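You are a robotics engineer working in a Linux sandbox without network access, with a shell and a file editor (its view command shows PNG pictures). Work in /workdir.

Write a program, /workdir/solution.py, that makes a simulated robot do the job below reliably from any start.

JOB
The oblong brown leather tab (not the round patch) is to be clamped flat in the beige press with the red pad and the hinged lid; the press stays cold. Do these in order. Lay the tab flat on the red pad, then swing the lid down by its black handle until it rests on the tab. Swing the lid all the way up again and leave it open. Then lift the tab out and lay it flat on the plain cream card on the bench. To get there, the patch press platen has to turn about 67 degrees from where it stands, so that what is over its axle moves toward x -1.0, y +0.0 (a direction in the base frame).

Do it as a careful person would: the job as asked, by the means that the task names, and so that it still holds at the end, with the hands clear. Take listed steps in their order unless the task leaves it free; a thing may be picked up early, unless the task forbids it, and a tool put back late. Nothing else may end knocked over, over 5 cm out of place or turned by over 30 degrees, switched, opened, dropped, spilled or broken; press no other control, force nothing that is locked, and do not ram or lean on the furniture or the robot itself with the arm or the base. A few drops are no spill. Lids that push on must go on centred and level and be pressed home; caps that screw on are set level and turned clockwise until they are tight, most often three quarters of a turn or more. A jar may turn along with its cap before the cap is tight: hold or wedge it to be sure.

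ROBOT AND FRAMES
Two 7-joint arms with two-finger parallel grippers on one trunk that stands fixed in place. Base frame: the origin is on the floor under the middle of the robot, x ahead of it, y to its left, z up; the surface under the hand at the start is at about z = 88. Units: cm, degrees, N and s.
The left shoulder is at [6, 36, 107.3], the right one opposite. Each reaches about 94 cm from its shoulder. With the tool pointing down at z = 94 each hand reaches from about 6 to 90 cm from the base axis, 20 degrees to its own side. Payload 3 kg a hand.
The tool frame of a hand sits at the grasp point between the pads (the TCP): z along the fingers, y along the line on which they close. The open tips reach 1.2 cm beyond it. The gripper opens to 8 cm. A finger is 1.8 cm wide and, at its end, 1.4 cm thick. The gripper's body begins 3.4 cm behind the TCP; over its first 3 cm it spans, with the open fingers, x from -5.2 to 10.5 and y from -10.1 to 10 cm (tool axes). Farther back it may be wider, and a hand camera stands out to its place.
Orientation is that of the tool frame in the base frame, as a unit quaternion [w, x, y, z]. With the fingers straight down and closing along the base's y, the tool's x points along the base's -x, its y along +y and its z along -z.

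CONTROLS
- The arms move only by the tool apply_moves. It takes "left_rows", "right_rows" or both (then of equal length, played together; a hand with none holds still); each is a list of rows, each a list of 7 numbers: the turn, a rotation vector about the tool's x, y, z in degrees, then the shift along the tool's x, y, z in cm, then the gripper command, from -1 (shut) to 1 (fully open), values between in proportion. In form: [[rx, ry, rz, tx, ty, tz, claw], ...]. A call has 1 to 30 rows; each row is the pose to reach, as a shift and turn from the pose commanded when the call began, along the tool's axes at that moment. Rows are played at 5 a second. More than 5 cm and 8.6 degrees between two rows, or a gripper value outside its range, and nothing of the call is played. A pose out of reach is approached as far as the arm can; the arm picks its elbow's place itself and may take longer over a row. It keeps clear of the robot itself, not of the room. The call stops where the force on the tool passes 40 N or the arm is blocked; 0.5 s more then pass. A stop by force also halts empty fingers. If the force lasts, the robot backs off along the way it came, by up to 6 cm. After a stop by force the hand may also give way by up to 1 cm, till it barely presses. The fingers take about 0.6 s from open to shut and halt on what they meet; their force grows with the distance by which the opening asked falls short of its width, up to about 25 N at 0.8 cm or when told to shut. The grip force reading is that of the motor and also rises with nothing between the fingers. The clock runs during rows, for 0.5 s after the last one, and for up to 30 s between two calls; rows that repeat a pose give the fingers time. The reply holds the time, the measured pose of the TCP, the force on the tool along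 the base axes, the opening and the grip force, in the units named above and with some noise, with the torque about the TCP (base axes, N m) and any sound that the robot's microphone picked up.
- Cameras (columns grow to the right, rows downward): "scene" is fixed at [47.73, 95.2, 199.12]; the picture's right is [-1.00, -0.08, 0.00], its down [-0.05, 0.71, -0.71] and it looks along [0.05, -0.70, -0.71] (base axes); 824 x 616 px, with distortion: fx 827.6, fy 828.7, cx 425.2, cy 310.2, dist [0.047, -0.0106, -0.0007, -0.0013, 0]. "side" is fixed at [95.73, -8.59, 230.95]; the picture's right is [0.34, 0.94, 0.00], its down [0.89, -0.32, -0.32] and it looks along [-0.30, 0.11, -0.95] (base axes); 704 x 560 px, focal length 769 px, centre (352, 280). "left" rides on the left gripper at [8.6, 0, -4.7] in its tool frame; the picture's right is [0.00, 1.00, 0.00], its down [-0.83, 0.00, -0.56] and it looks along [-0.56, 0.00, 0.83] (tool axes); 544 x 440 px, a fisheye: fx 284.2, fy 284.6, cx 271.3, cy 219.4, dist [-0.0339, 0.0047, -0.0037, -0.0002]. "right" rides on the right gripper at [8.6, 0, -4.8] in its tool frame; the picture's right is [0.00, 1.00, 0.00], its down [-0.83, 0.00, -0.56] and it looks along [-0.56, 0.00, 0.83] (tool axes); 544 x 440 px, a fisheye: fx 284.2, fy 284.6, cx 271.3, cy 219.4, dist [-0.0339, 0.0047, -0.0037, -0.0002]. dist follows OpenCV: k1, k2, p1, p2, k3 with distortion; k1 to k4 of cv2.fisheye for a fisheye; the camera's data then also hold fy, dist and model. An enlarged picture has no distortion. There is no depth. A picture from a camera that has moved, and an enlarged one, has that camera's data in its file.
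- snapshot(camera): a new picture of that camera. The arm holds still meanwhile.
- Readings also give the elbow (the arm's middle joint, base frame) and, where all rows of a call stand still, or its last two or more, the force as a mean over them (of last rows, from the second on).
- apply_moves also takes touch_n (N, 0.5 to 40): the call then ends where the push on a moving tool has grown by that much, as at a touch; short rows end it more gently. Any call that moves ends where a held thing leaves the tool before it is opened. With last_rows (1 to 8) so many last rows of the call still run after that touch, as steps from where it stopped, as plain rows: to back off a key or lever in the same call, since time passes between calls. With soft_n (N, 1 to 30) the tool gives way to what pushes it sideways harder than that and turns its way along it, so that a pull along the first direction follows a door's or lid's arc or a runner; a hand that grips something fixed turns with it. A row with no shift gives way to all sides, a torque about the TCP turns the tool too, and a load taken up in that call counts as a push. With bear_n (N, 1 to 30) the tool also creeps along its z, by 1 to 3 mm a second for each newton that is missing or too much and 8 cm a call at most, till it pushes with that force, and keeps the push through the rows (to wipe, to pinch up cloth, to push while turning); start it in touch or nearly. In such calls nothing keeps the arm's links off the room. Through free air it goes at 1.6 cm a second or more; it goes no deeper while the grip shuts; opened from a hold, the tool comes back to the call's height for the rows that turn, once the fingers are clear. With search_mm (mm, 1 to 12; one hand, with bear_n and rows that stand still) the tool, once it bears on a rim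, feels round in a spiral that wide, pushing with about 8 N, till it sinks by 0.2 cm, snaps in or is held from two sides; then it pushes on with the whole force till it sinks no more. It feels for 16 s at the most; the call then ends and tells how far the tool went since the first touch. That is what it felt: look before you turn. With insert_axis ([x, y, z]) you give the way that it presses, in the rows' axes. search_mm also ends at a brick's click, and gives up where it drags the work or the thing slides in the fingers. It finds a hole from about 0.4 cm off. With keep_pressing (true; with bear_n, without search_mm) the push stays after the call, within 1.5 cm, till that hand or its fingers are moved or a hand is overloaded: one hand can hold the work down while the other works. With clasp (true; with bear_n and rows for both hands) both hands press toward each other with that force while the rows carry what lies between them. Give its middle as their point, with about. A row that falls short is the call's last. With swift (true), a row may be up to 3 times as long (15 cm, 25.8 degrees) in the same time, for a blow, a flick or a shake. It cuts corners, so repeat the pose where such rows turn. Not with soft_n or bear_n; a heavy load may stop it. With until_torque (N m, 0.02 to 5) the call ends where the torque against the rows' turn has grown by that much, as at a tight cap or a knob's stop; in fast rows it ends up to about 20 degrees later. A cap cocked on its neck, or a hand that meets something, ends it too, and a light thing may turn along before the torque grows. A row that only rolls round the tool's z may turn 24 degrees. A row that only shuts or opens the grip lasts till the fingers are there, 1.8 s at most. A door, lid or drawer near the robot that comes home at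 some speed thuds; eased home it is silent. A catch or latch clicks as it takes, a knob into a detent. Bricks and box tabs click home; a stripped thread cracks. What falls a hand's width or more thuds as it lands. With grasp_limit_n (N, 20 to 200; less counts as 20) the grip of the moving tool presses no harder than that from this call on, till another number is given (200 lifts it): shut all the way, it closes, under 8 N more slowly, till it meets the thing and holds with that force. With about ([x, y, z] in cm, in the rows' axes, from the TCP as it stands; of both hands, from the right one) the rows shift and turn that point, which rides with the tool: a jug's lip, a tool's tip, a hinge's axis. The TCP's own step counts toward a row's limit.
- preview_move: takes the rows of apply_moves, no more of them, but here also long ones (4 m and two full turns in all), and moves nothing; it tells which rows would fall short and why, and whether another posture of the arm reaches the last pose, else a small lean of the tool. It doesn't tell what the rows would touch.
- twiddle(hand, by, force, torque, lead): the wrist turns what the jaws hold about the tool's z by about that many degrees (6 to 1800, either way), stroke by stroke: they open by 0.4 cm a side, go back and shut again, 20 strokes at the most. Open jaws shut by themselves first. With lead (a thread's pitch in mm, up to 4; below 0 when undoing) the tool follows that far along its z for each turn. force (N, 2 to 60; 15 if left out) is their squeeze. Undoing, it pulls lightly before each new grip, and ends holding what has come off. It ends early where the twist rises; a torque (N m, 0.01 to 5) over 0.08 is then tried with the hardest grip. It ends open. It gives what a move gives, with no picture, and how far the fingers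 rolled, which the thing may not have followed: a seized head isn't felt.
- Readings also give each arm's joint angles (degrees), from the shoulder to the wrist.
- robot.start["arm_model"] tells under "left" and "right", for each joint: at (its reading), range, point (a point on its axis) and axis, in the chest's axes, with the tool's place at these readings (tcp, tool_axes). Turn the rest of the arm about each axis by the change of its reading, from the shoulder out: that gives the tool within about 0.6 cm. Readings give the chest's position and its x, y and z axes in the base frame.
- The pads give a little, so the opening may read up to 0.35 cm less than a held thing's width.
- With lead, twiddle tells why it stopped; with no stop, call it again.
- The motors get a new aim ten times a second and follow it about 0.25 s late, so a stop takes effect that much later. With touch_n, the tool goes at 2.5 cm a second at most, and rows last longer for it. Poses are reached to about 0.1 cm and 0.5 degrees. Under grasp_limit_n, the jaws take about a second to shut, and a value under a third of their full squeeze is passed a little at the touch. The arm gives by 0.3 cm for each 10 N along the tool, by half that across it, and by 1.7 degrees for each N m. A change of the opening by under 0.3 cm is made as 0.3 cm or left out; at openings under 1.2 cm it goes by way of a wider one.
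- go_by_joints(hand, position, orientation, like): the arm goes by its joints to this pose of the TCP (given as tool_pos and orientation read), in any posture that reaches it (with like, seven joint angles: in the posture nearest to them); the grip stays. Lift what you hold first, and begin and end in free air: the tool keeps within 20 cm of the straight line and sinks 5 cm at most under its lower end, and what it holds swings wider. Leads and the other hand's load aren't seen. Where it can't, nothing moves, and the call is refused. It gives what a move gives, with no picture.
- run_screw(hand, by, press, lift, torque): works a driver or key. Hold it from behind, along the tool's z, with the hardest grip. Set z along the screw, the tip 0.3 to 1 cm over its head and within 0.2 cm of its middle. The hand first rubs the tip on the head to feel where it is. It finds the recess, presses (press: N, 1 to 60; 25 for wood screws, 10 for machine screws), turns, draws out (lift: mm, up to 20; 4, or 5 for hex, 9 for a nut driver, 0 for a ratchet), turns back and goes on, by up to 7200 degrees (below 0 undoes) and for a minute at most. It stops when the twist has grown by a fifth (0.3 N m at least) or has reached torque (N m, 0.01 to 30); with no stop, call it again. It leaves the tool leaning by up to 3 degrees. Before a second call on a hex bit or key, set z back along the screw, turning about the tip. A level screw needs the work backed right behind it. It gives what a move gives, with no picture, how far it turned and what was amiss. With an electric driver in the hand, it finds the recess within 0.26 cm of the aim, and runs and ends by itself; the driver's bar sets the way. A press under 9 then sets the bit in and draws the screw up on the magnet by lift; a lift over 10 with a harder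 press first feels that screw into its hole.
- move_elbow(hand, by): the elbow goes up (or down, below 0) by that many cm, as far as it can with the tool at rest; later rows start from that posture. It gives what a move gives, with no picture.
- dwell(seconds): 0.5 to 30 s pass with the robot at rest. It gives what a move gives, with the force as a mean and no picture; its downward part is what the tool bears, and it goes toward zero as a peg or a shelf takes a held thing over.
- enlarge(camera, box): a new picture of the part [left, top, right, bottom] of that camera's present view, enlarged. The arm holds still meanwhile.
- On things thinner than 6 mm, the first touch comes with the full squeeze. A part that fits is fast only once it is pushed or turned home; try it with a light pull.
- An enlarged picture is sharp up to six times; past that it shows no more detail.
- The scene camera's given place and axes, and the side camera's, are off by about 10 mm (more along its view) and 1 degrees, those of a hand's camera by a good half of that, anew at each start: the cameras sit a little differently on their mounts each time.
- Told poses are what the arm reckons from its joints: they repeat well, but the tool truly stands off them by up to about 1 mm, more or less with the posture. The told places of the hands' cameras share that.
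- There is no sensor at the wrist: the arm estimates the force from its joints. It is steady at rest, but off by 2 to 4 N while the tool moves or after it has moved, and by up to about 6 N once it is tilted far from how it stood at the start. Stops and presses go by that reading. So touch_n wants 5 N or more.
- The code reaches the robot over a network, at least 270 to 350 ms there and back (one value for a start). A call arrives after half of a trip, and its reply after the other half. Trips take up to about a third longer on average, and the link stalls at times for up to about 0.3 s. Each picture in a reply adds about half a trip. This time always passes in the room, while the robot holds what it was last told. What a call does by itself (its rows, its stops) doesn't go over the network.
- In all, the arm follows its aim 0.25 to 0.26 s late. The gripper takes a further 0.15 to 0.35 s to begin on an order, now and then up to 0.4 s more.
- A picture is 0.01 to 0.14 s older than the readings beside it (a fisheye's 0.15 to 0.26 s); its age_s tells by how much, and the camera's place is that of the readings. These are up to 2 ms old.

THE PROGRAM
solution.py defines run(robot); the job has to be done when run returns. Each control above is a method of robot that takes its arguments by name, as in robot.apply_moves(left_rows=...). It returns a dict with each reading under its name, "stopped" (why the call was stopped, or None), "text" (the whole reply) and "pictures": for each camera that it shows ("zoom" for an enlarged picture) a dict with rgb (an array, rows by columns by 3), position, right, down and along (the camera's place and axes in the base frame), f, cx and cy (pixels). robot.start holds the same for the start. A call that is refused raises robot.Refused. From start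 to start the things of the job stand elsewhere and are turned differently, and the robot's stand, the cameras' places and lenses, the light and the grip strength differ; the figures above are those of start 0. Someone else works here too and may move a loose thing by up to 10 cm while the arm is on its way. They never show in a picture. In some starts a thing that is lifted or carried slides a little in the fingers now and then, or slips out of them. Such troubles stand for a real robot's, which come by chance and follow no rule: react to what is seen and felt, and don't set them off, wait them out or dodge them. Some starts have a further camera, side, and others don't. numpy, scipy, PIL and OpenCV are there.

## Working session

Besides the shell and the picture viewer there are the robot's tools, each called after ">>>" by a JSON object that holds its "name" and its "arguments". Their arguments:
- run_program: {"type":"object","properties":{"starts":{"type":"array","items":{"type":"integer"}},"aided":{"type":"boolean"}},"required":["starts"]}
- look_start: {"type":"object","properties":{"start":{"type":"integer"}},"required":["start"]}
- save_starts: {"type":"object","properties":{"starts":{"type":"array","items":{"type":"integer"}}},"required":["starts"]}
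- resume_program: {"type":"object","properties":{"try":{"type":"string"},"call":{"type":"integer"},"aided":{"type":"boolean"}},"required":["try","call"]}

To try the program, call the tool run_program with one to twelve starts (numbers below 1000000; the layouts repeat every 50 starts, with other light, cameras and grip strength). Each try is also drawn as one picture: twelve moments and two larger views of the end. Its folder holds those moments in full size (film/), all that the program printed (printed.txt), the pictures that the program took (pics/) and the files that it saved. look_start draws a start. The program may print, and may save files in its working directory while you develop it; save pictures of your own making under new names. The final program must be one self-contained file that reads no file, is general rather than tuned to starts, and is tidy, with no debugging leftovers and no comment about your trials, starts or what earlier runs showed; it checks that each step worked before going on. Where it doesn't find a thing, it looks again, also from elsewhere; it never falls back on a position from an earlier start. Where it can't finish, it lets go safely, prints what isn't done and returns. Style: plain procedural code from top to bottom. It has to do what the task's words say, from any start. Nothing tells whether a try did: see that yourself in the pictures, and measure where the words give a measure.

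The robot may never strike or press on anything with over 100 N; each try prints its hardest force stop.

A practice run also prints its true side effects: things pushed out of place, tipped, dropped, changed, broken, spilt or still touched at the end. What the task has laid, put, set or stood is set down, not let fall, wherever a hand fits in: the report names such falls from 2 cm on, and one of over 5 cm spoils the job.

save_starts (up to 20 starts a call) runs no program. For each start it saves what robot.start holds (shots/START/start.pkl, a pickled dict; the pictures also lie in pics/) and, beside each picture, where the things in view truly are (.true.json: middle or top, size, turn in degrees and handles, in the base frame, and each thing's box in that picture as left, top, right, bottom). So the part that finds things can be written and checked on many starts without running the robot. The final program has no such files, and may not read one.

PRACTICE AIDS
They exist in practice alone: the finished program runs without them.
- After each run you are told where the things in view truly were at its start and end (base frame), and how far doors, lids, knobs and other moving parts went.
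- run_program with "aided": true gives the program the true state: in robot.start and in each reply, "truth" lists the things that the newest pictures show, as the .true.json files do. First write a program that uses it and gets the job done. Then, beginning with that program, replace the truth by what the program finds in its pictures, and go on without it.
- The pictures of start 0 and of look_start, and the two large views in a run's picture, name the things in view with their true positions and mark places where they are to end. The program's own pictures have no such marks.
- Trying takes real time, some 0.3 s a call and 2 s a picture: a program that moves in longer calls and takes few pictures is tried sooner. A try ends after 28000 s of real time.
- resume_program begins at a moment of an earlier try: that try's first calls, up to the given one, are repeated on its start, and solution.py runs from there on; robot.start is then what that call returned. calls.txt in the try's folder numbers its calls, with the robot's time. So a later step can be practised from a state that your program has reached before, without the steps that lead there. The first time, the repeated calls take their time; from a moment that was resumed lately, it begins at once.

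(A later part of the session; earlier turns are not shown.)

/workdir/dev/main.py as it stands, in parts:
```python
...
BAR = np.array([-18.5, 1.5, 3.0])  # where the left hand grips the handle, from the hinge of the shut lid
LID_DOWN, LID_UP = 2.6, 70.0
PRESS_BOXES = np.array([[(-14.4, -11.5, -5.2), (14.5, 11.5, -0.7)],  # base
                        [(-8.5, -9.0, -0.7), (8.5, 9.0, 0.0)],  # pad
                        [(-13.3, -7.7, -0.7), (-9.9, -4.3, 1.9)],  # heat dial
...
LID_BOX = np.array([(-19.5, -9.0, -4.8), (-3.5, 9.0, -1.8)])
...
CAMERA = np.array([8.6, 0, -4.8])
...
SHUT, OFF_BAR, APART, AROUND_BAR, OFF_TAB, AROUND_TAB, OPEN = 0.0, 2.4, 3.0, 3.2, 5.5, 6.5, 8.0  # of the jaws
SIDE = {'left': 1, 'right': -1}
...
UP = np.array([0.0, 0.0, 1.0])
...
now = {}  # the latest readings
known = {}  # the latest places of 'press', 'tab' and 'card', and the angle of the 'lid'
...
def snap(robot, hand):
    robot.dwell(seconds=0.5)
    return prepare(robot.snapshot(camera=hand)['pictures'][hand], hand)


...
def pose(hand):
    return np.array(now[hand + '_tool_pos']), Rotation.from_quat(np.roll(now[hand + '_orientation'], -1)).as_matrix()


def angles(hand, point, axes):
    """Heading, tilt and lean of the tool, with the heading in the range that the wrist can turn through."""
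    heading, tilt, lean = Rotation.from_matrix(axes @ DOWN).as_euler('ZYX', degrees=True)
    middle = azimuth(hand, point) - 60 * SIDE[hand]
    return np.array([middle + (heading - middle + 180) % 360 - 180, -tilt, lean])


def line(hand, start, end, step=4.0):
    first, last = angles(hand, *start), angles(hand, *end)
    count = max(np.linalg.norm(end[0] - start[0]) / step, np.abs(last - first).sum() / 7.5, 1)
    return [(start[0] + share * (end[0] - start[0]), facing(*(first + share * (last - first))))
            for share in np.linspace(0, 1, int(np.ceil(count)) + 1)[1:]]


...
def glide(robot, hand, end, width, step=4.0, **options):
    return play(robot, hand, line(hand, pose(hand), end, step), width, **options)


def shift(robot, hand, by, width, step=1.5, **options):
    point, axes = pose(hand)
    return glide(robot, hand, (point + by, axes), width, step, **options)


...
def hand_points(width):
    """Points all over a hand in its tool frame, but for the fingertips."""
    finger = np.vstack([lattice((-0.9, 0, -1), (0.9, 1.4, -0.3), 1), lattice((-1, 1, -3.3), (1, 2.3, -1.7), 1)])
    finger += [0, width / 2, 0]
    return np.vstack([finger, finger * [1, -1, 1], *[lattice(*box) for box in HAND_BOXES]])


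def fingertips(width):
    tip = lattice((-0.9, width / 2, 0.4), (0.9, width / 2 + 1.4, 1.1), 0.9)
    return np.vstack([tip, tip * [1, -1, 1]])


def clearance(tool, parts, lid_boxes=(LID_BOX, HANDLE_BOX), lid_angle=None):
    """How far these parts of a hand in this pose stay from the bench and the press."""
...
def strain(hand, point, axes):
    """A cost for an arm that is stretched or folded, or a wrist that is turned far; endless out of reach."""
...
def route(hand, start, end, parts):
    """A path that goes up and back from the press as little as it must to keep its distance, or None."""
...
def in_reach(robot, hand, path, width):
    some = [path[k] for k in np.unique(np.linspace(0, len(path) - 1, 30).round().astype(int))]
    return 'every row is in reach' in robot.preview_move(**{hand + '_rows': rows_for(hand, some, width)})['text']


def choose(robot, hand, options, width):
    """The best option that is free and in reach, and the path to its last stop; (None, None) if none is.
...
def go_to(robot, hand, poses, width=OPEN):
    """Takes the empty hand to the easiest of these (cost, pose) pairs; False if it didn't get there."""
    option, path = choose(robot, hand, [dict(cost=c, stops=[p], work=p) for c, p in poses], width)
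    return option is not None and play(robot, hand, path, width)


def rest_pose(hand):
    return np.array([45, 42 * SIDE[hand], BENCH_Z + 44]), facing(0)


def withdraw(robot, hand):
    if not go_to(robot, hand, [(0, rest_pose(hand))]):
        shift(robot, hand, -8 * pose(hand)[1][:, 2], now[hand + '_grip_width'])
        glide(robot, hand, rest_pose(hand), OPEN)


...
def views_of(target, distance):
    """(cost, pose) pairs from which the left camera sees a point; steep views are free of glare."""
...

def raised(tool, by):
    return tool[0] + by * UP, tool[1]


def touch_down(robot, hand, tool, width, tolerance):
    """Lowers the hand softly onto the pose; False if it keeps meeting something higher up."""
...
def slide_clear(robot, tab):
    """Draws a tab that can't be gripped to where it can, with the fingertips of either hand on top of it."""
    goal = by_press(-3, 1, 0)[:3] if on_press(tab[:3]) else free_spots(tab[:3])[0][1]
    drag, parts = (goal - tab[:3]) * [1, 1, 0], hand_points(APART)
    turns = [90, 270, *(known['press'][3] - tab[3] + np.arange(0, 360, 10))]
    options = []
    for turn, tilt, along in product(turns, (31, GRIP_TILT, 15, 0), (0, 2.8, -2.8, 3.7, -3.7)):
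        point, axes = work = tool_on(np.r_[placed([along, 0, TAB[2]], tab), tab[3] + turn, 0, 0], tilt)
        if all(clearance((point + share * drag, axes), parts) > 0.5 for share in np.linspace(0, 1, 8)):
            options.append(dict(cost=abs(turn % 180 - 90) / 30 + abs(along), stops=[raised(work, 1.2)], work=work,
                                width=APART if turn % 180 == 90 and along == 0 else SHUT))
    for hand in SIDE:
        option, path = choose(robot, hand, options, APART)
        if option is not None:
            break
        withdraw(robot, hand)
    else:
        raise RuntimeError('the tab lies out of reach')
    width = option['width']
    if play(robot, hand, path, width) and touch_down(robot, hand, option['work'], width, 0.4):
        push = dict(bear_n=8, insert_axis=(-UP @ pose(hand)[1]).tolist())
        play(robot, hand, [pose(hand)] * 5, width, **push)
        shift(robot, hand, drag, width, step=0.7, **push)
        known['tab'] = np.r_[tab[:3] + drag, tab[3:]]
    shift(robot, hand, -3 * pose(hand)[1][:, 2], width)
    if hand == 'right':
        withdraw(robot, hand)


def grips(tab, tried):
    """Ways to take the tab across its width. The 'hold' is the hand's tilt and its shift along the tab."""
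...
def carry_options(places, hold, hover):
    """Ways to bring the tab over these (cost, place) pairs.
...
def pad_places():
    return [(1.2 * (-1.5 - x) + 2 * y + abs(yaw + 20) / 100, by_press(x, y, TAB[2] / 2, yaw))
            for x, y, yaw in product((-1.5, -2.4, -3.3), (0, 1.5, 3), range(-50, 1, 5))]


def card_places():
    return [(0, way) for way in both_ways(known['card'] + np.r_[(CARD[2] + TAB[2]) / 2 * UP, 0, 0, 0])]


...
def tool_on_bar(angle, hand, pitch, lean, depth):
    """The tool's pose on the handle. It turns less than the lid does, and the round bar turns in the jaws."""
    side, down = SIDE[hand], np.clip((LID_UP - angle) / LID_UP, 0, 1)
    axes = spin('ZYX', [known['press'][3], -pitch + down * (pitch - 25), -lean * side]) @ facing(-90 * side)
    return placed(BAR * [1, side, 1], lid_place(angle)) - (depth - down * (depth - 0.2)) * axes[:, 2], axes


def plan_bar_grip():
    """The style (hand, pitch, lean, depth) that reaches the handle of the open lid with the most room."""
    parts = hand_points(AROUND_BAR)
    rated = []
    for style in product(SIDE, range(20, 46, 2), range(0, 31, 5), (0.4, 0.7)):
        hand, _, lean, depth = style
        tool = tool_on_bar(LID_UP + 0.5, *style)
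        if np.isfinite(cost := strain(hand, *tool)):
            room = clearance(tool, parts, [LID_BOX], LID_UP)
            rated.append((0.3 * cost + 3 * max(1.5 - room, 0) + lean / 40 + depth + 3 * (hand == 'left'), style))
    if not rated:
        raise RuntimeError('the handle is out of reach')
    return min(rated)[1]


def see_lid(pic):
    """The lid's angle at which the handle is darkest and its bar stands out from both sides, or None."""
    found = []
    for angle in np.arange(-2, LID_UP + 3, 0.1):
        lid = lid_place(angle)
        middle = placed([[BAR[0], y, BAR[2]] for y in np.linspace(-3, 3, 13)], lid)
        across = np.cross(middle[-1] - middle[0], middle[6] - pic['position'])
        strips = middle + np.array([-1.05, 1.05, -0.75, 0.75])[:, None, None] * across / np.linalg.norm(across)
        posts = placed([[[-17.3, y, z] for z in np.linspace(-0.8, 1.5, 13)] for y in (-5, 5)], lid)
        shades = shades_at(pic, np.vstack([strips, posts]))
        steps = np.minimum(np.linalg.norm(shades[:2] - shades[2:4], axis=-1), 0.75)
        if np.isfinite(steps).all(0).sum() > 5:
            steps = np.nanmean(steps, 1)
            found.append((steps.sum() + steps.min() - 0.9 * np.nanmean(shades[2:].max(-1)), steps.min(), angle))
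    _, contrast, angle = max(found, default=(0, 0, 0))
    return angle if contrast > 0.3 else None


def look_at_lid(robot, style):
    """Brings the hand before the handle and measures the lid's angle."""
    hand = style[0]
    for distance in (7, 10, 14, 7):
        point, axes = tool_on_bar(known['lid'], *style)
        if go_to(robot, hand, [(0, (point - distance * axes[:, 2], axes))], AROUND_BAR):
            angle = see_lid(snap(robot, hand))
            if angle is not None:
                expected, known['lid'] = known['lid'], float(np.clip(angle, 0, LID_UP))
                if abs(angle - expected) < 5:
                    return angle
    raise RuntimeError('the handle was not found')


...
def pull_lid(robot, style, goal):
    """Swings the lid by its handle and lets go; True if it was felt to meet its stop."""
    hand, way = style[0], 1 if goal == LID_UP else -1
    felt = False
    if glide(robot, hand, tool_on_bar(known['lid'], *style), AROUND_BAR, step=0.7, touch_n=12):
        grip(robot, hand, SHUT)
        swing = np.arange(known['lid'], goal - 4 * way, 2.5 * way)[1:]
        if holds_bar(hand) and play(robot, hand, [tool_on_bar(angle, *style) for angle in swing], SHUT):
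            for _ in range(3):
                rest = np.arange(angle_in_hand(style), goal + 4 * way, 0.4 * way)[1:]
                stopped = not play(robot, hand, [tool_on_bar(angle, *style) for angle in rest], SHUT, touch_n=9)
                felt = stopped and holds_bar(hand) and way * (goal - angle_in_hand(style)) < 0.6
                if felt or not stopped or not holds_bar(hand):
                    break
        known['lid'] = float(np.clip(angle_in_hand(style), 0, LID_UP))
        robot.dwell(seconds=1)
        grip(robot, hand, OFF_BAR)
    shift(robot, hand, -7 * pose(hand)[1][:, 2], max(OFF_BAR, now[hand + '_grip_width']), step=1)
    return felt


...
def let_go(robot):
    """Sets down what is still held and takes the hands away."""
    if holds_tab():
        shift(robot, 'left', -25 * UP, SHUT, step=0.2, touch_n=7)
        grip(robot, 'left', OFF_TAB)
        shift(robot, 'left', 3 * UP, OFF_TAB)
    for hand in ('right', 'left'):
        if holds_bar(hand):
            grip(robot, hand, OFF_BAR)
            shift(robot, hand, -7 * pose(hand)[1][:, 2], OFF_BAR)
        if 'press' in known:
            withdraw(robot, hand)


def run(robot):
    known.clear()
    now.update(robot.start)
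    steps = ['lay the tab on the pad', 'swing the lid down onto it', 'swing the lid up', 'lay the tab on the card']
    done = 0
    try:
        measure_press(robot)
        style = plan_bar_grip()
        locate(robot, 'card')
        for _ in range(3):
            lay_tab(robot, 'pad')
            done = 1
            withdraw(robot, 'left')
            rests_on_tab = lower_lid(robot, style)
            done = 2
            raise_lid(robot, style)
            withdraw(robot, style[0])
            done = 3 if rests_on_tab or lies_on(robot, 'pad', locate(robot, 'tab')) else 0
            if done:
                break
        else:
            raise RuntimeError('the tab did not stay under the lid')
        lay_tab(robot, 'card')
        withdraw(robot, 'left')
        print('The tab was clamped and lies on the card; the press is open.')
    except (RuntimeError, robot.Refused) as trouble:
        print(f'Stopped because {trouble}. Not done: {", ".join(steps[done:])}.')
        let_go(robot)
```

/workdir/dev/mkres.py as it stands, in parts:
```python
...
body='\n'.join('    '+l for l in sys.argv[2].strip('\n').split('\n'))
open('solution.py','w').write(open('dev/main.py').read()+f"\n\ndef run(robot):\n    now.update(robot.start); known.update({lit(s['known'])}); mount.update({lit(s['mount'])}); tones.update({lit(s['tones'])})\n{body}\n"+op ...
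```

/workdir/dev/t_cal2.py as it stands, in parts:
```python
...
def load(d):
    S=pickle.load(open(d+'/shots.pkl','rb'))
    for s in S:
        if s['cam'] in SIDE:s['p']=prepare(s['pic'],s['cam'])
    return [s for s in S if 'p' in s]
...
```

```bash
cd /workdir && cat > dev/t_look.py <<'E'
import sys;sys.path.insert(0,'dev')
import numpy as np, main as M
from main import *
def setpose(h,p,a):
    now[h+'_tool_pos']=p;now[h+'_orientation']=np.roll(Rotation.from_matrix(a).as_quat(),1)
M.in_reach=lambda *a:True
rng=np.random.default_rng(0)
for px in (77,82):
    for py in (2.1,-2.9,-7.9,-12.9,-17.9):
      for k in range(6):
        known.update(press=np.array([px,py,93.2,0,0,0.])+np.r_[rng.normal(0,.2,3),rng.normal(0,.3),0,0],lid=70)
        st=plan_bar_grip();h=st[0]
        setpose(h,*rest_pose(h))
        p,a=tool_on_bar(70,*st)
        out=[]
        for d in (0,7,10,14):
            t=(p-d*a[:,2],a)
            r=route(h,pose(h),t,np.vstack([hand_points(AROUND_BAR),fingertips(AROUND_BAR)])) if d else 1
            out.append((d,round(strain(h,*t),1),round(clearance(t,hand_points(AROUND_BAR)),1),r is not None))
        print(px,py,st,out)
E
python3 dev/t_look.py | sed 's/np.float64//g'; ls runs/031* | head -40; cat runs/031_start4111/printed.txt
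```

```text
77 2.1 ('right', 30, 20, 0.7) [(0, (0.8), (-0.8), True), (7, (0.3), (5.6), True), (10, (0.2), (8.4), True), (14, (0.2), (12.1), True)]
77 2.1 ('right', 30, 20, 0.7) [(0, (0.8), (-0.8), True), (7, (0.3), (5.6), True), (10, (0.2), (8.4), True), (14, (0.2), (12.1), True)]
77 2.1 ('right', 32, 10, 0.4) [(0, (0.8), (-1.0), True), (7, (0.4), (5.6), True), (10, (0.2), (8.5), True), (14, (0.1), (12.4), True)]
77 2.1 ('right', 24, 30, 0.7) [(0, (0.8), (-0.7), True), (7, (0.4), (5.4), True), (10, (0.3), (7.9), True), (14, (0.2), (11.4), True)]
77 2.1 ('right', 32, 10, 0.4) [(0, (0.9), (-1.0), True), (7, (0.4), (5.6), True), (10, (0.3), (8.5), True), (14, (0.2), (12.4), True)]
77 2.1 ('right', 30, 20, 0.7) [(0, (0.8), (-0.8), True), (7, (0.2), (5.6), True), (10, (0.2), (8.4), True), (14, (0.2), (12.1), True)]
77 -2.9 ('right', 28, 5, 0.7) [(0, (0.9), (-0.4), True), (7, (0.7), (6.4), True), (10, (0.7), (9.4), True), (14, (0.7), (13.3), True)]
77 -2.9 ('right', 22, 20, 0.7) [(0, (0.9), (-0.4), True), (7, (0.7), (6.2), True), (10, (0.7), (9.0), True), (14, (0.8), (12.7), True)]
77 -2.9 ('right', 26, 10, 0.7) [(0, (0.9), (-0.4), True), (7, (0.7), (6.4), True), (10, (0.7), (9.3), True), (14, (0.7), (13.2), True)]
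77 -2.9 ('right', 24, 15, 0.7) [(0, (0.9), (-0.4), True), (7, (0.7), (6.4), True), (10, (0.7), (9.2), True), (14, (0.8), (13.0), True)]
77 -2.9 ('right', 26, 10, 0.7) [(0, (0.9), (-0.4), True), (7, (0.7), (6.4), True), (10, (0.7), (9.3), True), (14, (0.7), (13.2), True)]
77 -2.9 ('right', 24, 20, 0.7) [(0, (0.8), (-0.5), True), (7, (0.6), (6.1), True), (10, (0.6), (8.9), True), (14, (0.6), (12.6), True)]
77 -7.9 ('right', 24, 5, 0.7) [(0, (0.9), (-0.2), True), (7, (0.8), (6.8), True), (10, (0.9), (9.7), True), (14, inf, (13.6), True)]
77 -7.9 ('right', 20, 15, 0.7) [(0, (0.9), (-0.2), True), (7, (0.9), (6.6), True), (10, (0.9), (9.5), True), (14, inf, (13.4), True)]
77 -7.9 ('right', 20, 15, 0.7) [(0, (0.9), (-0.2), True), (7, (0.9), (6.6), True), (10, (0.9), (9.5), True), (14, inf, (13.4), True)]
77 -7.9 ('right', 20, 15, 0.7) [(0, (0.9), (-0.2), True), (7, (0.9), (6.6), True), (10, (1.0), (9.5), True), (14, inf, (13.4), True)]
77 -7.9 ('right', 22, 10, 0.7) [(0, (0.9), (-0.2), True), (7, (0.9), (6.7), True), (10, (0.9), (9.7), True), (14, inf, (13.6), True)]
77 -7.9 ('right', 20, 15, 0.7) [(0, (0.9), (-0.2), True), (7, (0.9), (6.6), True), (10, (1.0), (9.5), True), (14, inf, (13.4), True)]
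77 -12.9 ('right', 22, 0, 0.7) [(0, (0.8), (-0.0), True), (7, (0.9), (7.0), True), (10, inf, (10.0), True), (14, inf, (13.9), True)]
77 -12.9 ('right', 20, 0, 0.4) [(0, (0.9), (-0.2), True), (7, inf, (6.8), True), (10, inf, (9.8), True), (14, inf, (13.8), True)]
77 -12.9 ('right', 20, 0, 0.4) [(0, (0.9), (-0.2), True), (7, inf, (6.8), True), (10, inf, (9.8), True), (14, inf, (13.8), True)]
77 -12.9 ('right', 20, 0, 0.4) [(0, (0.9), (-0.2), True), (7, inf, (6.8), True), (10, inf, (9.8), True), (14, inf, (13.8), True)]
77 -12.9 ('right', 20, 0, 0.4) [(0, (0.9), (-0.2), True), (7, inf, (6.8), True), (10, inf, (9.8), True), (14, inf, (13.8), True)]
77 -12.9 ('right', 20, 0, 0.4) [(0, (0.9), (-0.2), True), (7, inf, (6.8), True), (10, inf, (9.8), True), (14, inf, (13.8), True)]
77 -17.9 ('right', 20, 0, 0.4) [(0, (0.5), (-0.2), True), (7, (0.7), (6.8), True), (10, (0.9), (9.8), True), (14, inf, (13.8), True)]
77 -17.9 ('right', 20, 0, 0.4) [(0, (0.6), (-0.2), True), (7, (0.8), (6.8), True), (10, (0.9), (9.8), True), (14, inf, (13.8), True)]
77 -17.9 ('right', 20, 0, 0.4) [(0, (0.6), (-0.2), True), (7, (0.8), (6.8), True), (10, (0.9), (9.8), True), (14, inf, (13.8), True)]
77 -17.9 ('right', 20, 0, 0.4) [(0, (0.4), (-0.2), True), (7, (0.6), (6.8), True), (10, (0.8), (9.8), True), (14, inf, (13.8), True)]
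77 -17.9 ('right', 20, 0, 0.4) [(0, (0.6), (-0.2), True), (7, (0.8), (6.8), True), (10, (0.9), (9.8), True), (14, inf, (13.8), True)]
77 -17.9 ('right', 20, 0, 0.4) [(0, (0.7), (-0.2), True), (7, (0.9), (6.8), True), (10, inf, (9.8), True), (14, inf, (13.8), True)]
82 2.1 ('left', 44, 10, 0.7) [(0, (0.8), (-1.4), True), (7, (0.2), (4.8), True), (10, (0.2), (7.5), True), (14, (0.2), (11.2), True)]
82 2.1 ('left', 44, 5, 0.7) [(0, (0.9), (-1.3), True), (7, (0.2), (5.0), True), (10, (0.2), (7.7), True), (14, (0.2), (11.4), True)]
82 2.1 ('left', 42, 10, 0.7) [(0, (0.9), (-1.3), True), (7, (0.2), (5.0), True), (10, (0.2), (7.8), True), (14, (0.2), (11.4), True)]
82 2.1 ('left', 44, 5, 0.7) [(0, (0.9), (-1.3), True), (7, (0.2), (5.0), True), (10, (0.2), (7.7), True), (14, (0.2), (11.4), True)]
82 2.1 ('left', 44, 10, 0.7) [(0, (0.8), (-1.4), True), (7, (0.2), (4.8), True), (10, (0.2), (7.5), True), (14, (0.2), (11.2), True)]
82 2.1 ('left', 44, 10, 0.7) [(0, (0.8), (-1.4), True), (7, (0.2), (4.8), True), (10, (0.2), (7.5), True), (14, (0.2), (11.2), True)]
82 -2.9 ('right', 42, 10, 0.7) [(0, (0.8), (-1.3), True), (7, (0.2), (5.0), True), (10, (0.2), (7.8), True), (14, (0.2), (11.4), True)]
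82 -2.9 ('right', 42, 10, 0.7) [(0, (0.8), (-1.3), True), (7, (0.2), (5.0), True), (10, (0.2), (7.8), True), (14, (0.2), (11.4), True)]
82 -2.9 ('right', 42, 10, 0.7) [(0, (0.8), (-1.3), True), (7, (0.2), (5.0), True), (10, (0.2), (7.8), True), (14, (0.2), (11.4), True)]
82 -2.9 ('right', 42, 10, 0.7) [(0, (0.8), (-1.3), True), (7, (0.2), (5.0), True), (10, (0.2), (7.8), True), (14, (0.2), (11.4), True)]
82 -2.9 ('right', 42, 10, 0.7) [(0, (0.9), (-1.3), True), (7, (0.2), (5.0), True), (10, (0.2), (7.8), True), (14, (0.2), (11.4), True)]
82 -2.9 ('right', 44, 10, 0.7) [(0, (0.8), (-1.4), True), (7, (0.2), (4.8), True), (10, (0.2), (7.5), True), (14, (0.2), (11.2), True)]
82 -7.9 ('right', 38, 5, 0.7) [(0, (0.9), (-1.0), True), (7, (0.3), (5.6), True), (10, (0.2), (8.4), True), (14, (0.2), (12.2), True)]
82 -7.9 ('right', 36, 10, 0.7) [(0, (0.9), (-0.9), True), (7, (0.3), (5.6), True), (10, (0.2), (8.4), True), (14, (0.2), (12.2), True)]
82 -7.9 ('right', 34, 10, 0.7) [(0, (0.9), (-0.8), True), (7, (0.4), (5.8), True), (10, (0.2), (8.6), True), (14, (0.2), (12.5), True)]
82 -7.9 ('right', 38, 0, 0.7) [(0, (0.9), (-0.9), True), (7, (0.3), (5.7), True), (10, (0.2), (8.5), True), (14, (0.2), (12.3), True)]
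82 -7.9 ('right', 38, 0, 0.7) [(0, (0.9), (-0.9), True), (7, (0.3), (5.7), True), (10, (0.2), (8.5), True), (14, (0.2), (12.3), True)]
82 -7.9 ('right', 38, 0, 0.7) [(0, (0.9), (-0.9), True), (7, (0.3), (5.7), True), (10, (0.2), (8.5), True), (14, (0.2), (12.3), True)]
82 -12.9 ('right', 36, 0, 0.4) [(0, (0.7), (-1.1), True), (7, (0.2), (5.6), True), (10, (0.2), (8.5), True), (14, (0.2), (12.3), True)]
82 -12.9 ('right', 32, 5, 0.4) [(0, (0.9), (-0.9), True), (7, (0.4), (5.8), True), (10, (0.3), (8.7), True), (14, (0.2), (12.6), True)]
82 -12.9 ('right', 32, 5, 0.4) [(0, (0.9), (-0.9), True), (7, (0.4), (5.8), True), (10, (0.3), (8.7), True), (14, (0.2), (12.6), True)]
82 -12.9 ('right', 34, 0, 0.4) [(0, (0.9), (-0.9), True), (7, (0.5), (5.7), True), (10, (0.3), (8.7), True), (14, (0.2), (12.5), True)]
82 -12.9 ('right', 34, 0, 0.4) [(0, (0.9), (-0.9), True), (7, (0.4), (5.7), True), (10, (0.3), (8.7), True), (14, (0.2), (12.5), True)]
82 -12.9 ('right', 32, 5, 0.4) [(0, (0.9), (-0.9), True), (7, (0.5), (5.8), True), (10, (0.4), (8.7), True), (14, (0.3), (12.6), True)]
82 -17.9 ('right', 30, 0, 0.7) [(0, (0.9), (-0.4), True), (7, (0.6), (6.4), True), (10, (0.5), (9.3), True), (14, (0.5), (13.3), True)]
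82 -17.9 ('right', 30, 0, 0.7) [(0, (0.8), (-0.4), True), (7, (0.6), (6.4), True), (10, (0.5), (9.3), True), (14, (0.5), (13.3), True)]
82 -17.9 ('right', 30, 0, 0.7) [(0, (0.9), (-0.4), True), (7, (0.6), (6.4), True), (10, (0.6), (9.3), True), (14, (0.6), (13.3), True)]
82 -17.9 ('right', 30, 0, 0.7) [(0, (0.8), (-0.4), True), (7, (0.6), (6.4), True), (10, (0.5), (9.3), True), (14, (0.5), (13.3), True)]
82 -17.9 ('right', 30, 5, 0.4) [(0, (0.9), (-0.8), True), (7, (0.5), (6.0), True), (10, (0.5), (8.9), True), (14, (0.4), (12.8), True)]
82 -17.9 ('right', 28, 0, 0.7) [(0, (0.9), (-0.3), True), (7, (0.7), (6.5), True), (10, (0.7), (9.5), True), (14, (0.7), (13.4), True)]
runs/031_start4006:
calls.txt
film
film.png
pics
printed.txt
solution.py

runs/031_start4059:
calls.txt
film
film.png
pics
printed.txt
solution.py

runs/031_start4111:
calls.txt
film
film.png
pics
printed.txt
solution.py

runs/031_start4164:
calls.txt
film
film.png
pics
printed.txt
solution.py

runs/031_start4226:
calls.txt
film
film.png
pics
printed.txt
solution.py

Stopped because the handle was not found. Not done: swing the lid down onto it, swing the lid up, lay the tab on the card.
```

```bash
cd /workdir && cp dev/main.py dev/main_v4.py && python3 - <<'E'
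s=open('dev/main.py').read()
old=s[s.index("def plan_bar_grip():"):s.index("def see_lid(pic):")]
new='''def backed(tool, by):
    return tool[0] - by * tool[1][:, 2], tool[1]


def plan_bar_grip(robot):
    """The style (hand, pitch, lean, depth) that reaches the handle of the open lid with the most room."""
    parts = hand_points(AROUND_BAR)
    rated = []
    for style in product(SIDE, range(20, 46, 2), range(0, 31, 5), (0.4, 0.7)):
        hand, _, lean, depth = style
        tool = tool_on_bar(LID_UP + 0.5, *style)
        if np.isfinite(cost := max(strain(hand, *tool), strain(hand, *backed(tool, STAND_OFF + 1)))):
            room = clearance(tool, parts, [LID_BOX], LID_UP)
            rated.append((0.3 * cost + 3 * max(1.5 - room, 0) + lean / 40 + depth + 3 * (hand == 'left'), style))
    for _, style in sorted(rated):
        hand, tool = style[0], tool_on_bar(LID_UP, *style)
        if in_reach(robot, hand, line(hand, pose(hand), backed(tool, STAND_OFF)) + [tool], AROUND_BAR):
            return style
    raise RuntimeError('the handle is out of reach')


'''
s=s.replace(old,new)
old=s[s.index("    for distance in (7, 10, 14, 7):"):s.index("            angle = see_lid(snap(robot, hand))")]
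new='''    for farther in (0, 3, 7, -2, 0):
        if go_to(robot, hand, [(0, backed(tool_on_bar(known['lid'], *style), STAND_OFF + farther))], AROUND_BAR):
'''
s=s.replace(old,new)
s=s.replace("    shift(robot, hand, -7 * pose(hand)[1][:, 2], max(OFF_BAR, now[hand + '_grip_width']), step=1)","    glide(robot, hand, backed(pose(hand), STAND_OFF), max(OFF_BAR, now[hand + '_grip_width']), step=1)")
s=s.replace("            shift(robot, hand, -7 * pose(hand)[1][:, 2], OFF_BAR)","            glide(robot, hand, backed(pose(hand), STAND_OFF), OFF_BAR, step=1)")
s=s.replace("style = plan_bar_grip()","style = plan_bar_grip(robot)")
s=s.replace("LID_DOWN, LID_UP = 2.6, 70.0\n","LID_DOWN, LID_UP = 2.6, 70.0\nSTAND_OFF = 7  # of the hand from the handle, to look at it\n")
# move backed next to the other pose helpers
b='''def backed(tool, by):
    return tool[0] - by * tool[1][:, 2], tool[1]


'''
s=s.replace(b,'')
r='''def raised(tool, by):
    return tool[0] + by * UP, tool[1]


'''
s=s.replace(r,'')
s=s.replace("def angles(hand, point, axes):",r+b+"def angles(hand, point, axes):")
s=s.replace("        shift(robot, hand, -8 * pose(hand)[1][:, 2], now[hand + '_grip_width'])","        glide(robot, hand, backed(pose(hand), 8), now[hand + '_grip_width'], step=1.5)")
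s=s.replace("    shift(robot, hand, -3 * pose(hand)[1][:, 2], width)","    glide(robot, hand, backed(pose(hand), 3), width, step=1.5)")
open('dev/main.py','w').write(s)
E
diff dev/main_v4.py dev/main.py
cat > dev/t_look.py <<'E'
import sys;sys.path.insert(0,'dev')
import numpy as np, main as M
from main import *
from collections import Counter
def setpose(h,p,a):
    now[h+'_tool_pos']=p;now[h+'_orientation']=np.roll(Rotation.from_matrix(a).as_quat(),1)
M.in_reach=lambda *a:True
rng=np.random.default_rng(0)
for px in (72,77,79.5,82):
    for py in (7.1,2.1,-2.9,-7.9,-10.4,-12.9,-15.4,-17.9,-22.9):
      C=Counter();bad=[];rooms=[]
      for k in range(10):
        known.update(press=np.array([px,py,93.2,0,0,0.])+np.r_[rng.normal(0,.3,3),rng.normal(0,.6),0,0],lid=70)
        for h in SIDE:setpose(h,*rest_pose(h))
        try: st=plan_bar_grip(None)
        except RuntimeError: C['none']+=1;continue
        h=st[0];C[st]+=1
        rooms.append(clearance(tool_on_bar(70.5,*st),hand_points(AROUND_BAR),[LID_BOX],70))
        for ang in (70,69,66,60,50,35,20,10,2.6,0):
            known['lid']=ang
            t=tool_on_bar(ang,*st)
            if not np.isfinite(strain(h,*t)):bad.append(('grip',ang))
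            o,_=choose(None,h,[dict(cost=0,stops=[backed(t,7)],work=backed(t,7))],AROUND_BAR)
            if o is None:bad.append(('look',ang))
      print(px,py,C.most_common(3),'room',round(min(rooms),2) if rooms else None,Counter(bad))
E
python3 dev/t_look.py
```

```text
22a23
> STAND_OFF = 7  # of the hand from the handle, to look at it
258a260,267
> def raised(tool, by):
>     return tool[0] + by * UP, tool[1]
> 
> 
> def backed(tool, by):
>     return tool[0] - by * tool[1][:, 2], tool[1]
> 
> 
402c411
<         shift(robot, hand, -8 * pose(hand)[1][:, 2], now[hand + '_grip_width'])
---
>         glide(robot, hand, backed(pose(hand), 8), now[hand + '_grip_width'], step=1.5)
559,562d567
< def raised(tool, by):
<     return tool[0] + by * UP, tool[1]
< 
< 
608c613
<     shift(robot, hand, -3 * pose(hand)[1][:, 2], width)
---
>     glide(robot, hand, backed(pose(hand), 3), width, step=1.5)
783c788
< def plan_bar_grip():
---
> def plan_bar_grip(robot):
790c795
<         if np.isfinite(cost := strain(hand, *tool)):
---
>         if np.isfinite(cost := max(strain(hand, *tool), strain(hand, *backed(tool, STAND_OFF + 1)))):
793,795c798,802
<     if not rated:
<         raise RuntimeError('the handle is out of reach')
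<     return min(rated)[1]
---
>     for _, style in sorted(rated):
>         hand, tool = style[0], tool_on_bar(LID_UP, *style)
>         if in_reach(robot, hand, line(hand, pose(hand), backed(tool, STAND_OFF)) + [tool], AROUND_BAR):
>             return style
>     raise RuntimeError('the handle is out of reach')
819,821c826,827
<     for distance in (7, 10, 14, 7):
<         point, axes = tool_on_bar(known['lid'], *style)
<         if go_to(robot, hand, [(0, (point - distance * axes[:, 2], axes))], AROUND_BAR):
---
>     for farther in (0, 3, 7, -2, 0):
>         if go_to(robot, hand, [(0, backed(tool_on_bar(known['lid'], *style), STAND_OFF + farther))], AROUND_BAR):
853c859
<     shift(robot, hand, -7 * pose(hand)[1][:, 2], max(OFF_BAR, now[hand + '_grip_width']), step=1)
---
>     glide(robot, hand, backed(pose(hand), STAND_OFF), max(OFF_BAR, now[hand + '_grip_width']), step=1)
885c891
<             shift(robot, hand, -7 * pose(hand)[1][:, 2], OFF_BAR)
---
>             glide(robot, hand, backed(pose(hand), STAND_OFF), OFF_BAR, step=1)
897c903
<         style = plan_bar_grip()
---
>         style = plan_bar_grip(robot)
72 7.1 [(('right', 22, 20, 0.7), 7), (('right', 20, 20, 0.7), 3)] room 1.25 Counter()
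72 2.1 [(('right', 22, 5, 0.7), 5), (('right', 20, 15, 0.7), 4), (('right', 20, 10, 0.7), 1)] room 1.48 Counter()
72 -2.9 [(('right', 20, 0, 0.4), 7), (('right', 20, 5, 0.4), 3)] room 1.44 Counter()
72 -7.9 [(('right', 20, 0, 0.4), 10)] room 1.51 Counter()
72 -10.4 [(('right', 20, 0, 0.4), 10)] room 1.51 Counter()
72 -12.9 [(('right', 20, 0, 0.4), 10)] room 1.51 Counter()
72 -15.4 [(('right', 20, 0, 0.4), 10)] room 1.51 Counter()
72 -17.9 [(('right', 20, 0, 0.4), 10)] room 1.51 Counter()
72 -22.9 [(('right', 20, 0, 0.4), 10)] room 1.51 Counter()
77 7.1 [(('left', 20, 15, 0.7), 5), (('left', 22, 10, 0.7), 3), (('left', 24, 5, 0.7), 1)] room 1.34 Counter()
77 2.1 [(('right', 32, 10, 0.4), 4), (('right', 30, 20, 0.7), 4), (('right', 30, 15, 0.7), 1)] room 0.72 Counter()
77 -2.9 [(('right', 24, 20, 0.7), 5), (('right', 22, 20, 0.7), 2), (('right', 26, 15, 0.7), 1)] room 1.06 Counter()
77 -7.9 [(('right', 22, 10, 0.7), 4), (('right', 20, 15, 0.7), 3), (('right', 24, 0, 0.7), 1)] room 1.26 Counter()
77 -10.4 [(('right', 22, 5, 0.7), 7), (('right', 24, 0, 0.7), 2), (('right', 22, 0, 0.7), 1)] room 1.42 Counter()
77 -12.9 [(('right', 22, 0, 0.7), 8), (('right', 22, 5, 0.7), 2)] room 1.5 Counter()
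77 -15.4 [(('right', 20, 0, 0.4), 6), (('right', 22, 0, 0.7), 4)] room 1.51 Counter()
77 -17.9 [(('right', 20, 0, 0.4), 9), (('right', 22, 0, 0.7), 1)] room 1.51 Counter()
77 -22.9 [(('right', 20, 0, 0.4), 10)] room 1.51 Counter()
79.5 7.1 [(('left', 28, 15, 0.4), 2), (('left', 26, 15, 0.7), 2), (('left', 30, 5, 0.4), 2)] room 0.67 Counter()
79.5 2.1 [(('right', 42, 5, 0.7), 4), (('right', 42, 10, 0.7), 2), (('right', 36, 15, 0.7), 2)] room -0.04 Counter()
79.5 -2.9 [(('right', 30, 20, 0.7), 7), (('right', 32, 15, 0.7), 2), (('right', 36, 10, 0.7), 1)] room 0.56 Counter()
79.5 -7.9 [(('right', 28, 10, 0.7), 4), (('right', 26, 15, 0.7), 2), (('right', 30, 5, 0.4), 2)] room 0.74 Counter()
79.5 -10.4 [(('right', 28, 5, 0.7), 4), (('right', 26, 10, 0.7), 3), (('right', 24, 10, 0.7), 1)] room 0.96 Counter()
79.5 -12.9 [(('right', 26, 0, 0.7), 3), (('right', 24, 5, 0.7), 2), (('right', 28, 0, 0.7), 2)] room 1.11 Counter()
79.5 -15.4 [(('right', 24, 0, 0.7), 5), (('right', 24, 5, 0.7), 4), (('right', 22, 10, 0.7), 1)] room 1.35 Counter()
79.5 -17.9 [(('right', 24, 0, 0.7), 6), (('right', 24, 5, 0.7), 2), (('right', 22, 5, 0.7), 2)] room 1.35 Counter()
79.5 -22.9 [(('right', 22, 0, 0.7), 7), (('right', 22, 5, 0.7), 2), (('right', 24, 0, 0.7), 1)] room 1.42 Counter()
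82 7.1 [(('left', 36, 10, 0.7), 4), (('left', 38, 5, 0.7), 2), (('left', 40, 0, 0.7), 2)] room 0.34 Counter()
82 2.1 [(('left', 44, 10, 0.7), 4), (('right', 44, 25, 0.7), 4), (('left', 42, 10, 0.7), 2)] room -0.87 Counter()
82 -2.9 [(('right', 44, 0, 0.7), 3), (('right', 44, 10, 0.7), 3), (('right', 42, 10, 0.7), 3)] room -0.3 Counter()
82 -7.9 [(('right', 36, 10, 0.7), 5), (('right', 36, 5, 0.7), 2), (('right', 34, 10, 0.7), 1)] room 0.51 Counter()
82 -10.4 [(('right', 36, 0, 0.4), 6), (('right', 36, 0, 0.7), 2), (('right', 36, 5, 0.7), 1)] room 0.59 Counter()
82 -12.9 [(('right', 34, 0, 0.4), 5), (('right', 36, 0, 0.4), 3), (('right', 32, 5, 0.4), 2)] room 0.63 Counter()
82 -15.4 [(('right', 32, 5, 0.4), 4), (('right', 32, 0, 0.4), 2), (('right', 28, 10, 0.7), 1)] room 0.74 Counter()
82 -17.9 [(('right', 30, 5, 0.4), 4), (('right', 30, 0, 0.7), 3), (('right', 32, 0, 0.4), 1)] room 0.74 Counter()
82 -22.9 [(('right', 28, 0, 0.7), 6), (('right', 26, 5, 0.7), 3), (('right', 28, 5, 0.7), 1)] room 1.05 Counter()
```

```bash
cd /workdir && ls shots | wc -l; ls shots | head -60 | tr '\n' ' '; ls shots/0/pics; python3 -c "
import json;d=json.load(open('shots/0/pics/000_scene.true.json'));print(json.dumps(d)[:2500])"; cat dev/t_scan.py | head -50; nproc
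```

```text
50
0 1 10 11 12 13 14 15 16 17 18 19 2 20 21 22 23 24 25 26 27 28 29 3 30 31 32 33 34 35 36 37 38 39 4 40 41 42 43 44 45 46 47 48 49 5 6 7 8 9 000_left.json
000_left.png
000_left.true.json
000_right.json
000_right.png
000_right.true.json
000_scene.json
000_scene.png
000_scene.true.json
000_side.json
000_side.png
000_side.true.json
{"time_s": 0.0, "things": [{"name": "leather tab", "centre": [44.0, 1.7, 88.2], "size": [9.0, 4.0, 0.5], "yaw": 35.0, "tilt": 0, "foot_top_z": [88.0, 88.5], "box": [476, 371, 526, 404]}, {"name": "patch press pad", "top": [82.0, -2.9, 93.2], "size": [18.0, 16.0], "yaw": -90.0}, {"name": "patch press platen", "centre": [86.9, -2.9, 107.8], "handles": [[89.9, -2.9, 116.4]], "moves": "turns", "axis": [0.0, 1.0, 0.0], "pivot": [93.5, -2.9, 98.0], "now": 69.6, "shut_open": [0.0, 70.0], "box": [209, 209, 280, 352]}, {"name": "laundry card", "centre": [45.2, 25.5, 88.0], "size": [9.0, 6.0, 0.1], "yaw": 60.0, "tilt": 0, "foot_top_z": [88.0, 88.1], "box": [460, 476, 523, 537]}]}
import sys;sys.path.insert(0,'dev')
import numpy as np, main as M
from main import *
from multiprocessing import Pool
class Stop(Exception):pass
def setpose(h,p,a):
    now[h+'_tool_pos']=p;now[h+'_orientation']=np.roll(Rotation.from_matrix(a).as_quat(),1)
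M.in_reach=lambda *a:True
M.withdraw=lambda *a:None
def f(a):
    px,py,x,y,z,yaw,pitch=a
    known.update(press=np.array([px,py,93.2,0,0,0.]),lid=70,card=np.array([50,40,88.05,0,0,0.]))
    tab=known['tab']=by_press(x,y,z,yaw,pitch)
    for h in SIDE:setpose(h,*rest_pose(h))
    o,path=choose(None,'left',grips(tab,[]),AROUND_TAB)
    if o:
        setpose('left',*raised(o['work'],1.5))
        for ch,pl,hv in(('G',pad_places(),1.5),('b',bench_places(),2)):
            o2,path=choose(None,'left',carry_options(pl,o['hold'],hv),4.0)
            if o2:
                if z>-2:
                    P=np.vstack([hand_points(4),fingertips(4),*o2['load']]);path=[pose('left')]+path
                    d=min(gap(within(p+P@a.T,known['press']),*PRESS_BOXES[2]) for leg in zip(path,path[1:]) for p,a in line('left',*leg,step=.7))
                    d0=gap(within(path[0][0]+P@path[0][1].T,known['press']),*PRESS_BOXES[2])
                    if d<min(d0-.1,.5):return 'D'
                return ch
        return '!'
    def pl(robot,hand,*a):raise Stop(hand[0])
    M.play=pl
    try:slide_clear(None,tab)
    except Stop as e:return str(e)
    except RuntimeError:return '#'
if __name__=='__main__':
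  with Pool() as P:
    for px,py in((77,2.1),(77,-17.9),(82,-12.9)):
        print(px,py,'  yaw -50, -20, 0, 50; columns y=+7..-7')
        for x,z,pitch in (((6,.25,0),(5,.25,0),(4,.25,0),(3,.25,0),(2,.25,0)) if len(sys.argv)>1 else ((2,.25,0),(0,.25,0),(-2,.25,0),(-7,.25,0),(-10.5,0,-7),(-12.5,-.25,-7),(-13.6,-.45,0),(-18.5,-2.7,-30),(-20,-4.95,0))):
            print(f'{x:5}',' '.join(''.join(P.map(f,[(px,py,x,y,z,yaw,pitch) for y in(7,4.5,2,0,-2.5,-4.5,-7)])) for yaw in(-50,-20,0,50)))
2
```

```bash
cd /workdir && cat > dev/t_mc.py <<'E'
import sys;sys.path.insert(0,'dev')
import json,glob,numpy as np, main as M
from main import *
from multiprocessing import Pool
from collections import Counter
def setpose(h,p,a):
    now[h+'_tool_pos']=p;now[h+'_orientation']=np.roll(Rotation.from_matrix(a).as_quat(),1)
M.in_reach=lambda *a:True
def truth(n):
    T={}
    for f in glob.glob(f'shots/{n}/pics/*.true.json'):
        for t in json.load(open(f))['things']:T[t['name']]=t
    return T
def look(near,distance=22):
    parts=hand_points(OPEN);cams=[]
    for _ in range(2):
        poses=[(c+np.linalg.norm(p-pose('left')[0])/60,(p,a)) for c,(p,a) in views_of(near,distance) if all(np.linalg.norm(p+a@CAMERA-q)>9 for q in cams)]
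        o,path=choose(None,'left',[dict(cost=c,stops=[p],work=p) for c,p in poses if clearance(p[1] and p,parts)>3] if 0 else [dict(cost=c,stops=[p],work=p) for c,p in poses if clearance(p,parts)>3],OPEN)
        if o is None:return False
        setpose('left',*o['work']);cams.append(o['work'][0]+o['work'][1]@CAMERA)
    return True
def f(n):
    T=truth(n);rng=np.random.default_rng(n);out=Counter()
    card=[t for k,t in T.items() if 'card' in k][0];tab0=[t for k,t in T.items() if 'tab' in k][0];pad=[t for k,t in T.items() if 'pad' in k][0]
    for k in range(4):
        e=rng.normal(0,.15,3)
        known.update(press=np.r_[pad['top']+e,rng.normal(0,.4),0,0],lid=70,card=np.r_[card['centre']+e+[0,0,.05],card['yaw'],0,0])
        tab=known['tab']=np.r_[tab0['centre']+e+[0,0,.05],tab0['yaw'],0,0]
        for h in SIDE:setpose(h,*rest_pose(h))
        if not look(known['card'][:3]):out['look card']+=1
        if not look(tab[:3]):out['look tab']+=1
        o,_=choose(None,'left',grips(tab,[]),AROUND_TAB)
        if o is None:out['grip']+=1;continue
        setpose('left',*raised(o['work'],1.5))
        o2,_=choose(None,'left',carry_options(pad_places(),o['hold'],1.5),4.0)
        if o2 is None:out[f'pad {o["hold"]}']+=1;continue
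        setpose('left',*raised(o2['work'],3))
        tab=known['tab']=o2['place']+np.r_[rng.normal(0,.25,2),0,rng.normal(0,2),0,0]
        if not look(tab[:3]):out['look on pad']+=1
        o3,_=choose(None,'left',grips(tab,[]),AROUND_TAB)
        if o3 is None:out['regrip']+=1;continue
        setpose('left',*raised(o3['work'],1.5))
        o4,_=choose(None,'left',carry_options(card_places(),o3['hold'],7),4.0)
        if o4 is None:out['card']+=1;continue
        out['ok']+=1
    return n,pad['top'][:2],dict(out)
if __name__=='__main__':
    with Pool() as P:
        for r in P.imap(f,range(50)):
            if r[2]!={'ok':4}:print(r,flush=True)
    print('done')
E
time timeout 570 python3 dev/t_mc.py
```

```text
(16, [77.0, -7.8], {'grip': 4})
done
real	1m58.785s
user	3m52.989s
sys	0m0.096s
```

```bash
cd /workdir && cp dev/main.py solution.py && python3 -m pyflakes solution.py 2>/dev/null; awk 'length>120' solution.py | wc -l; python3 -c "import solution"
```

```text
0
```

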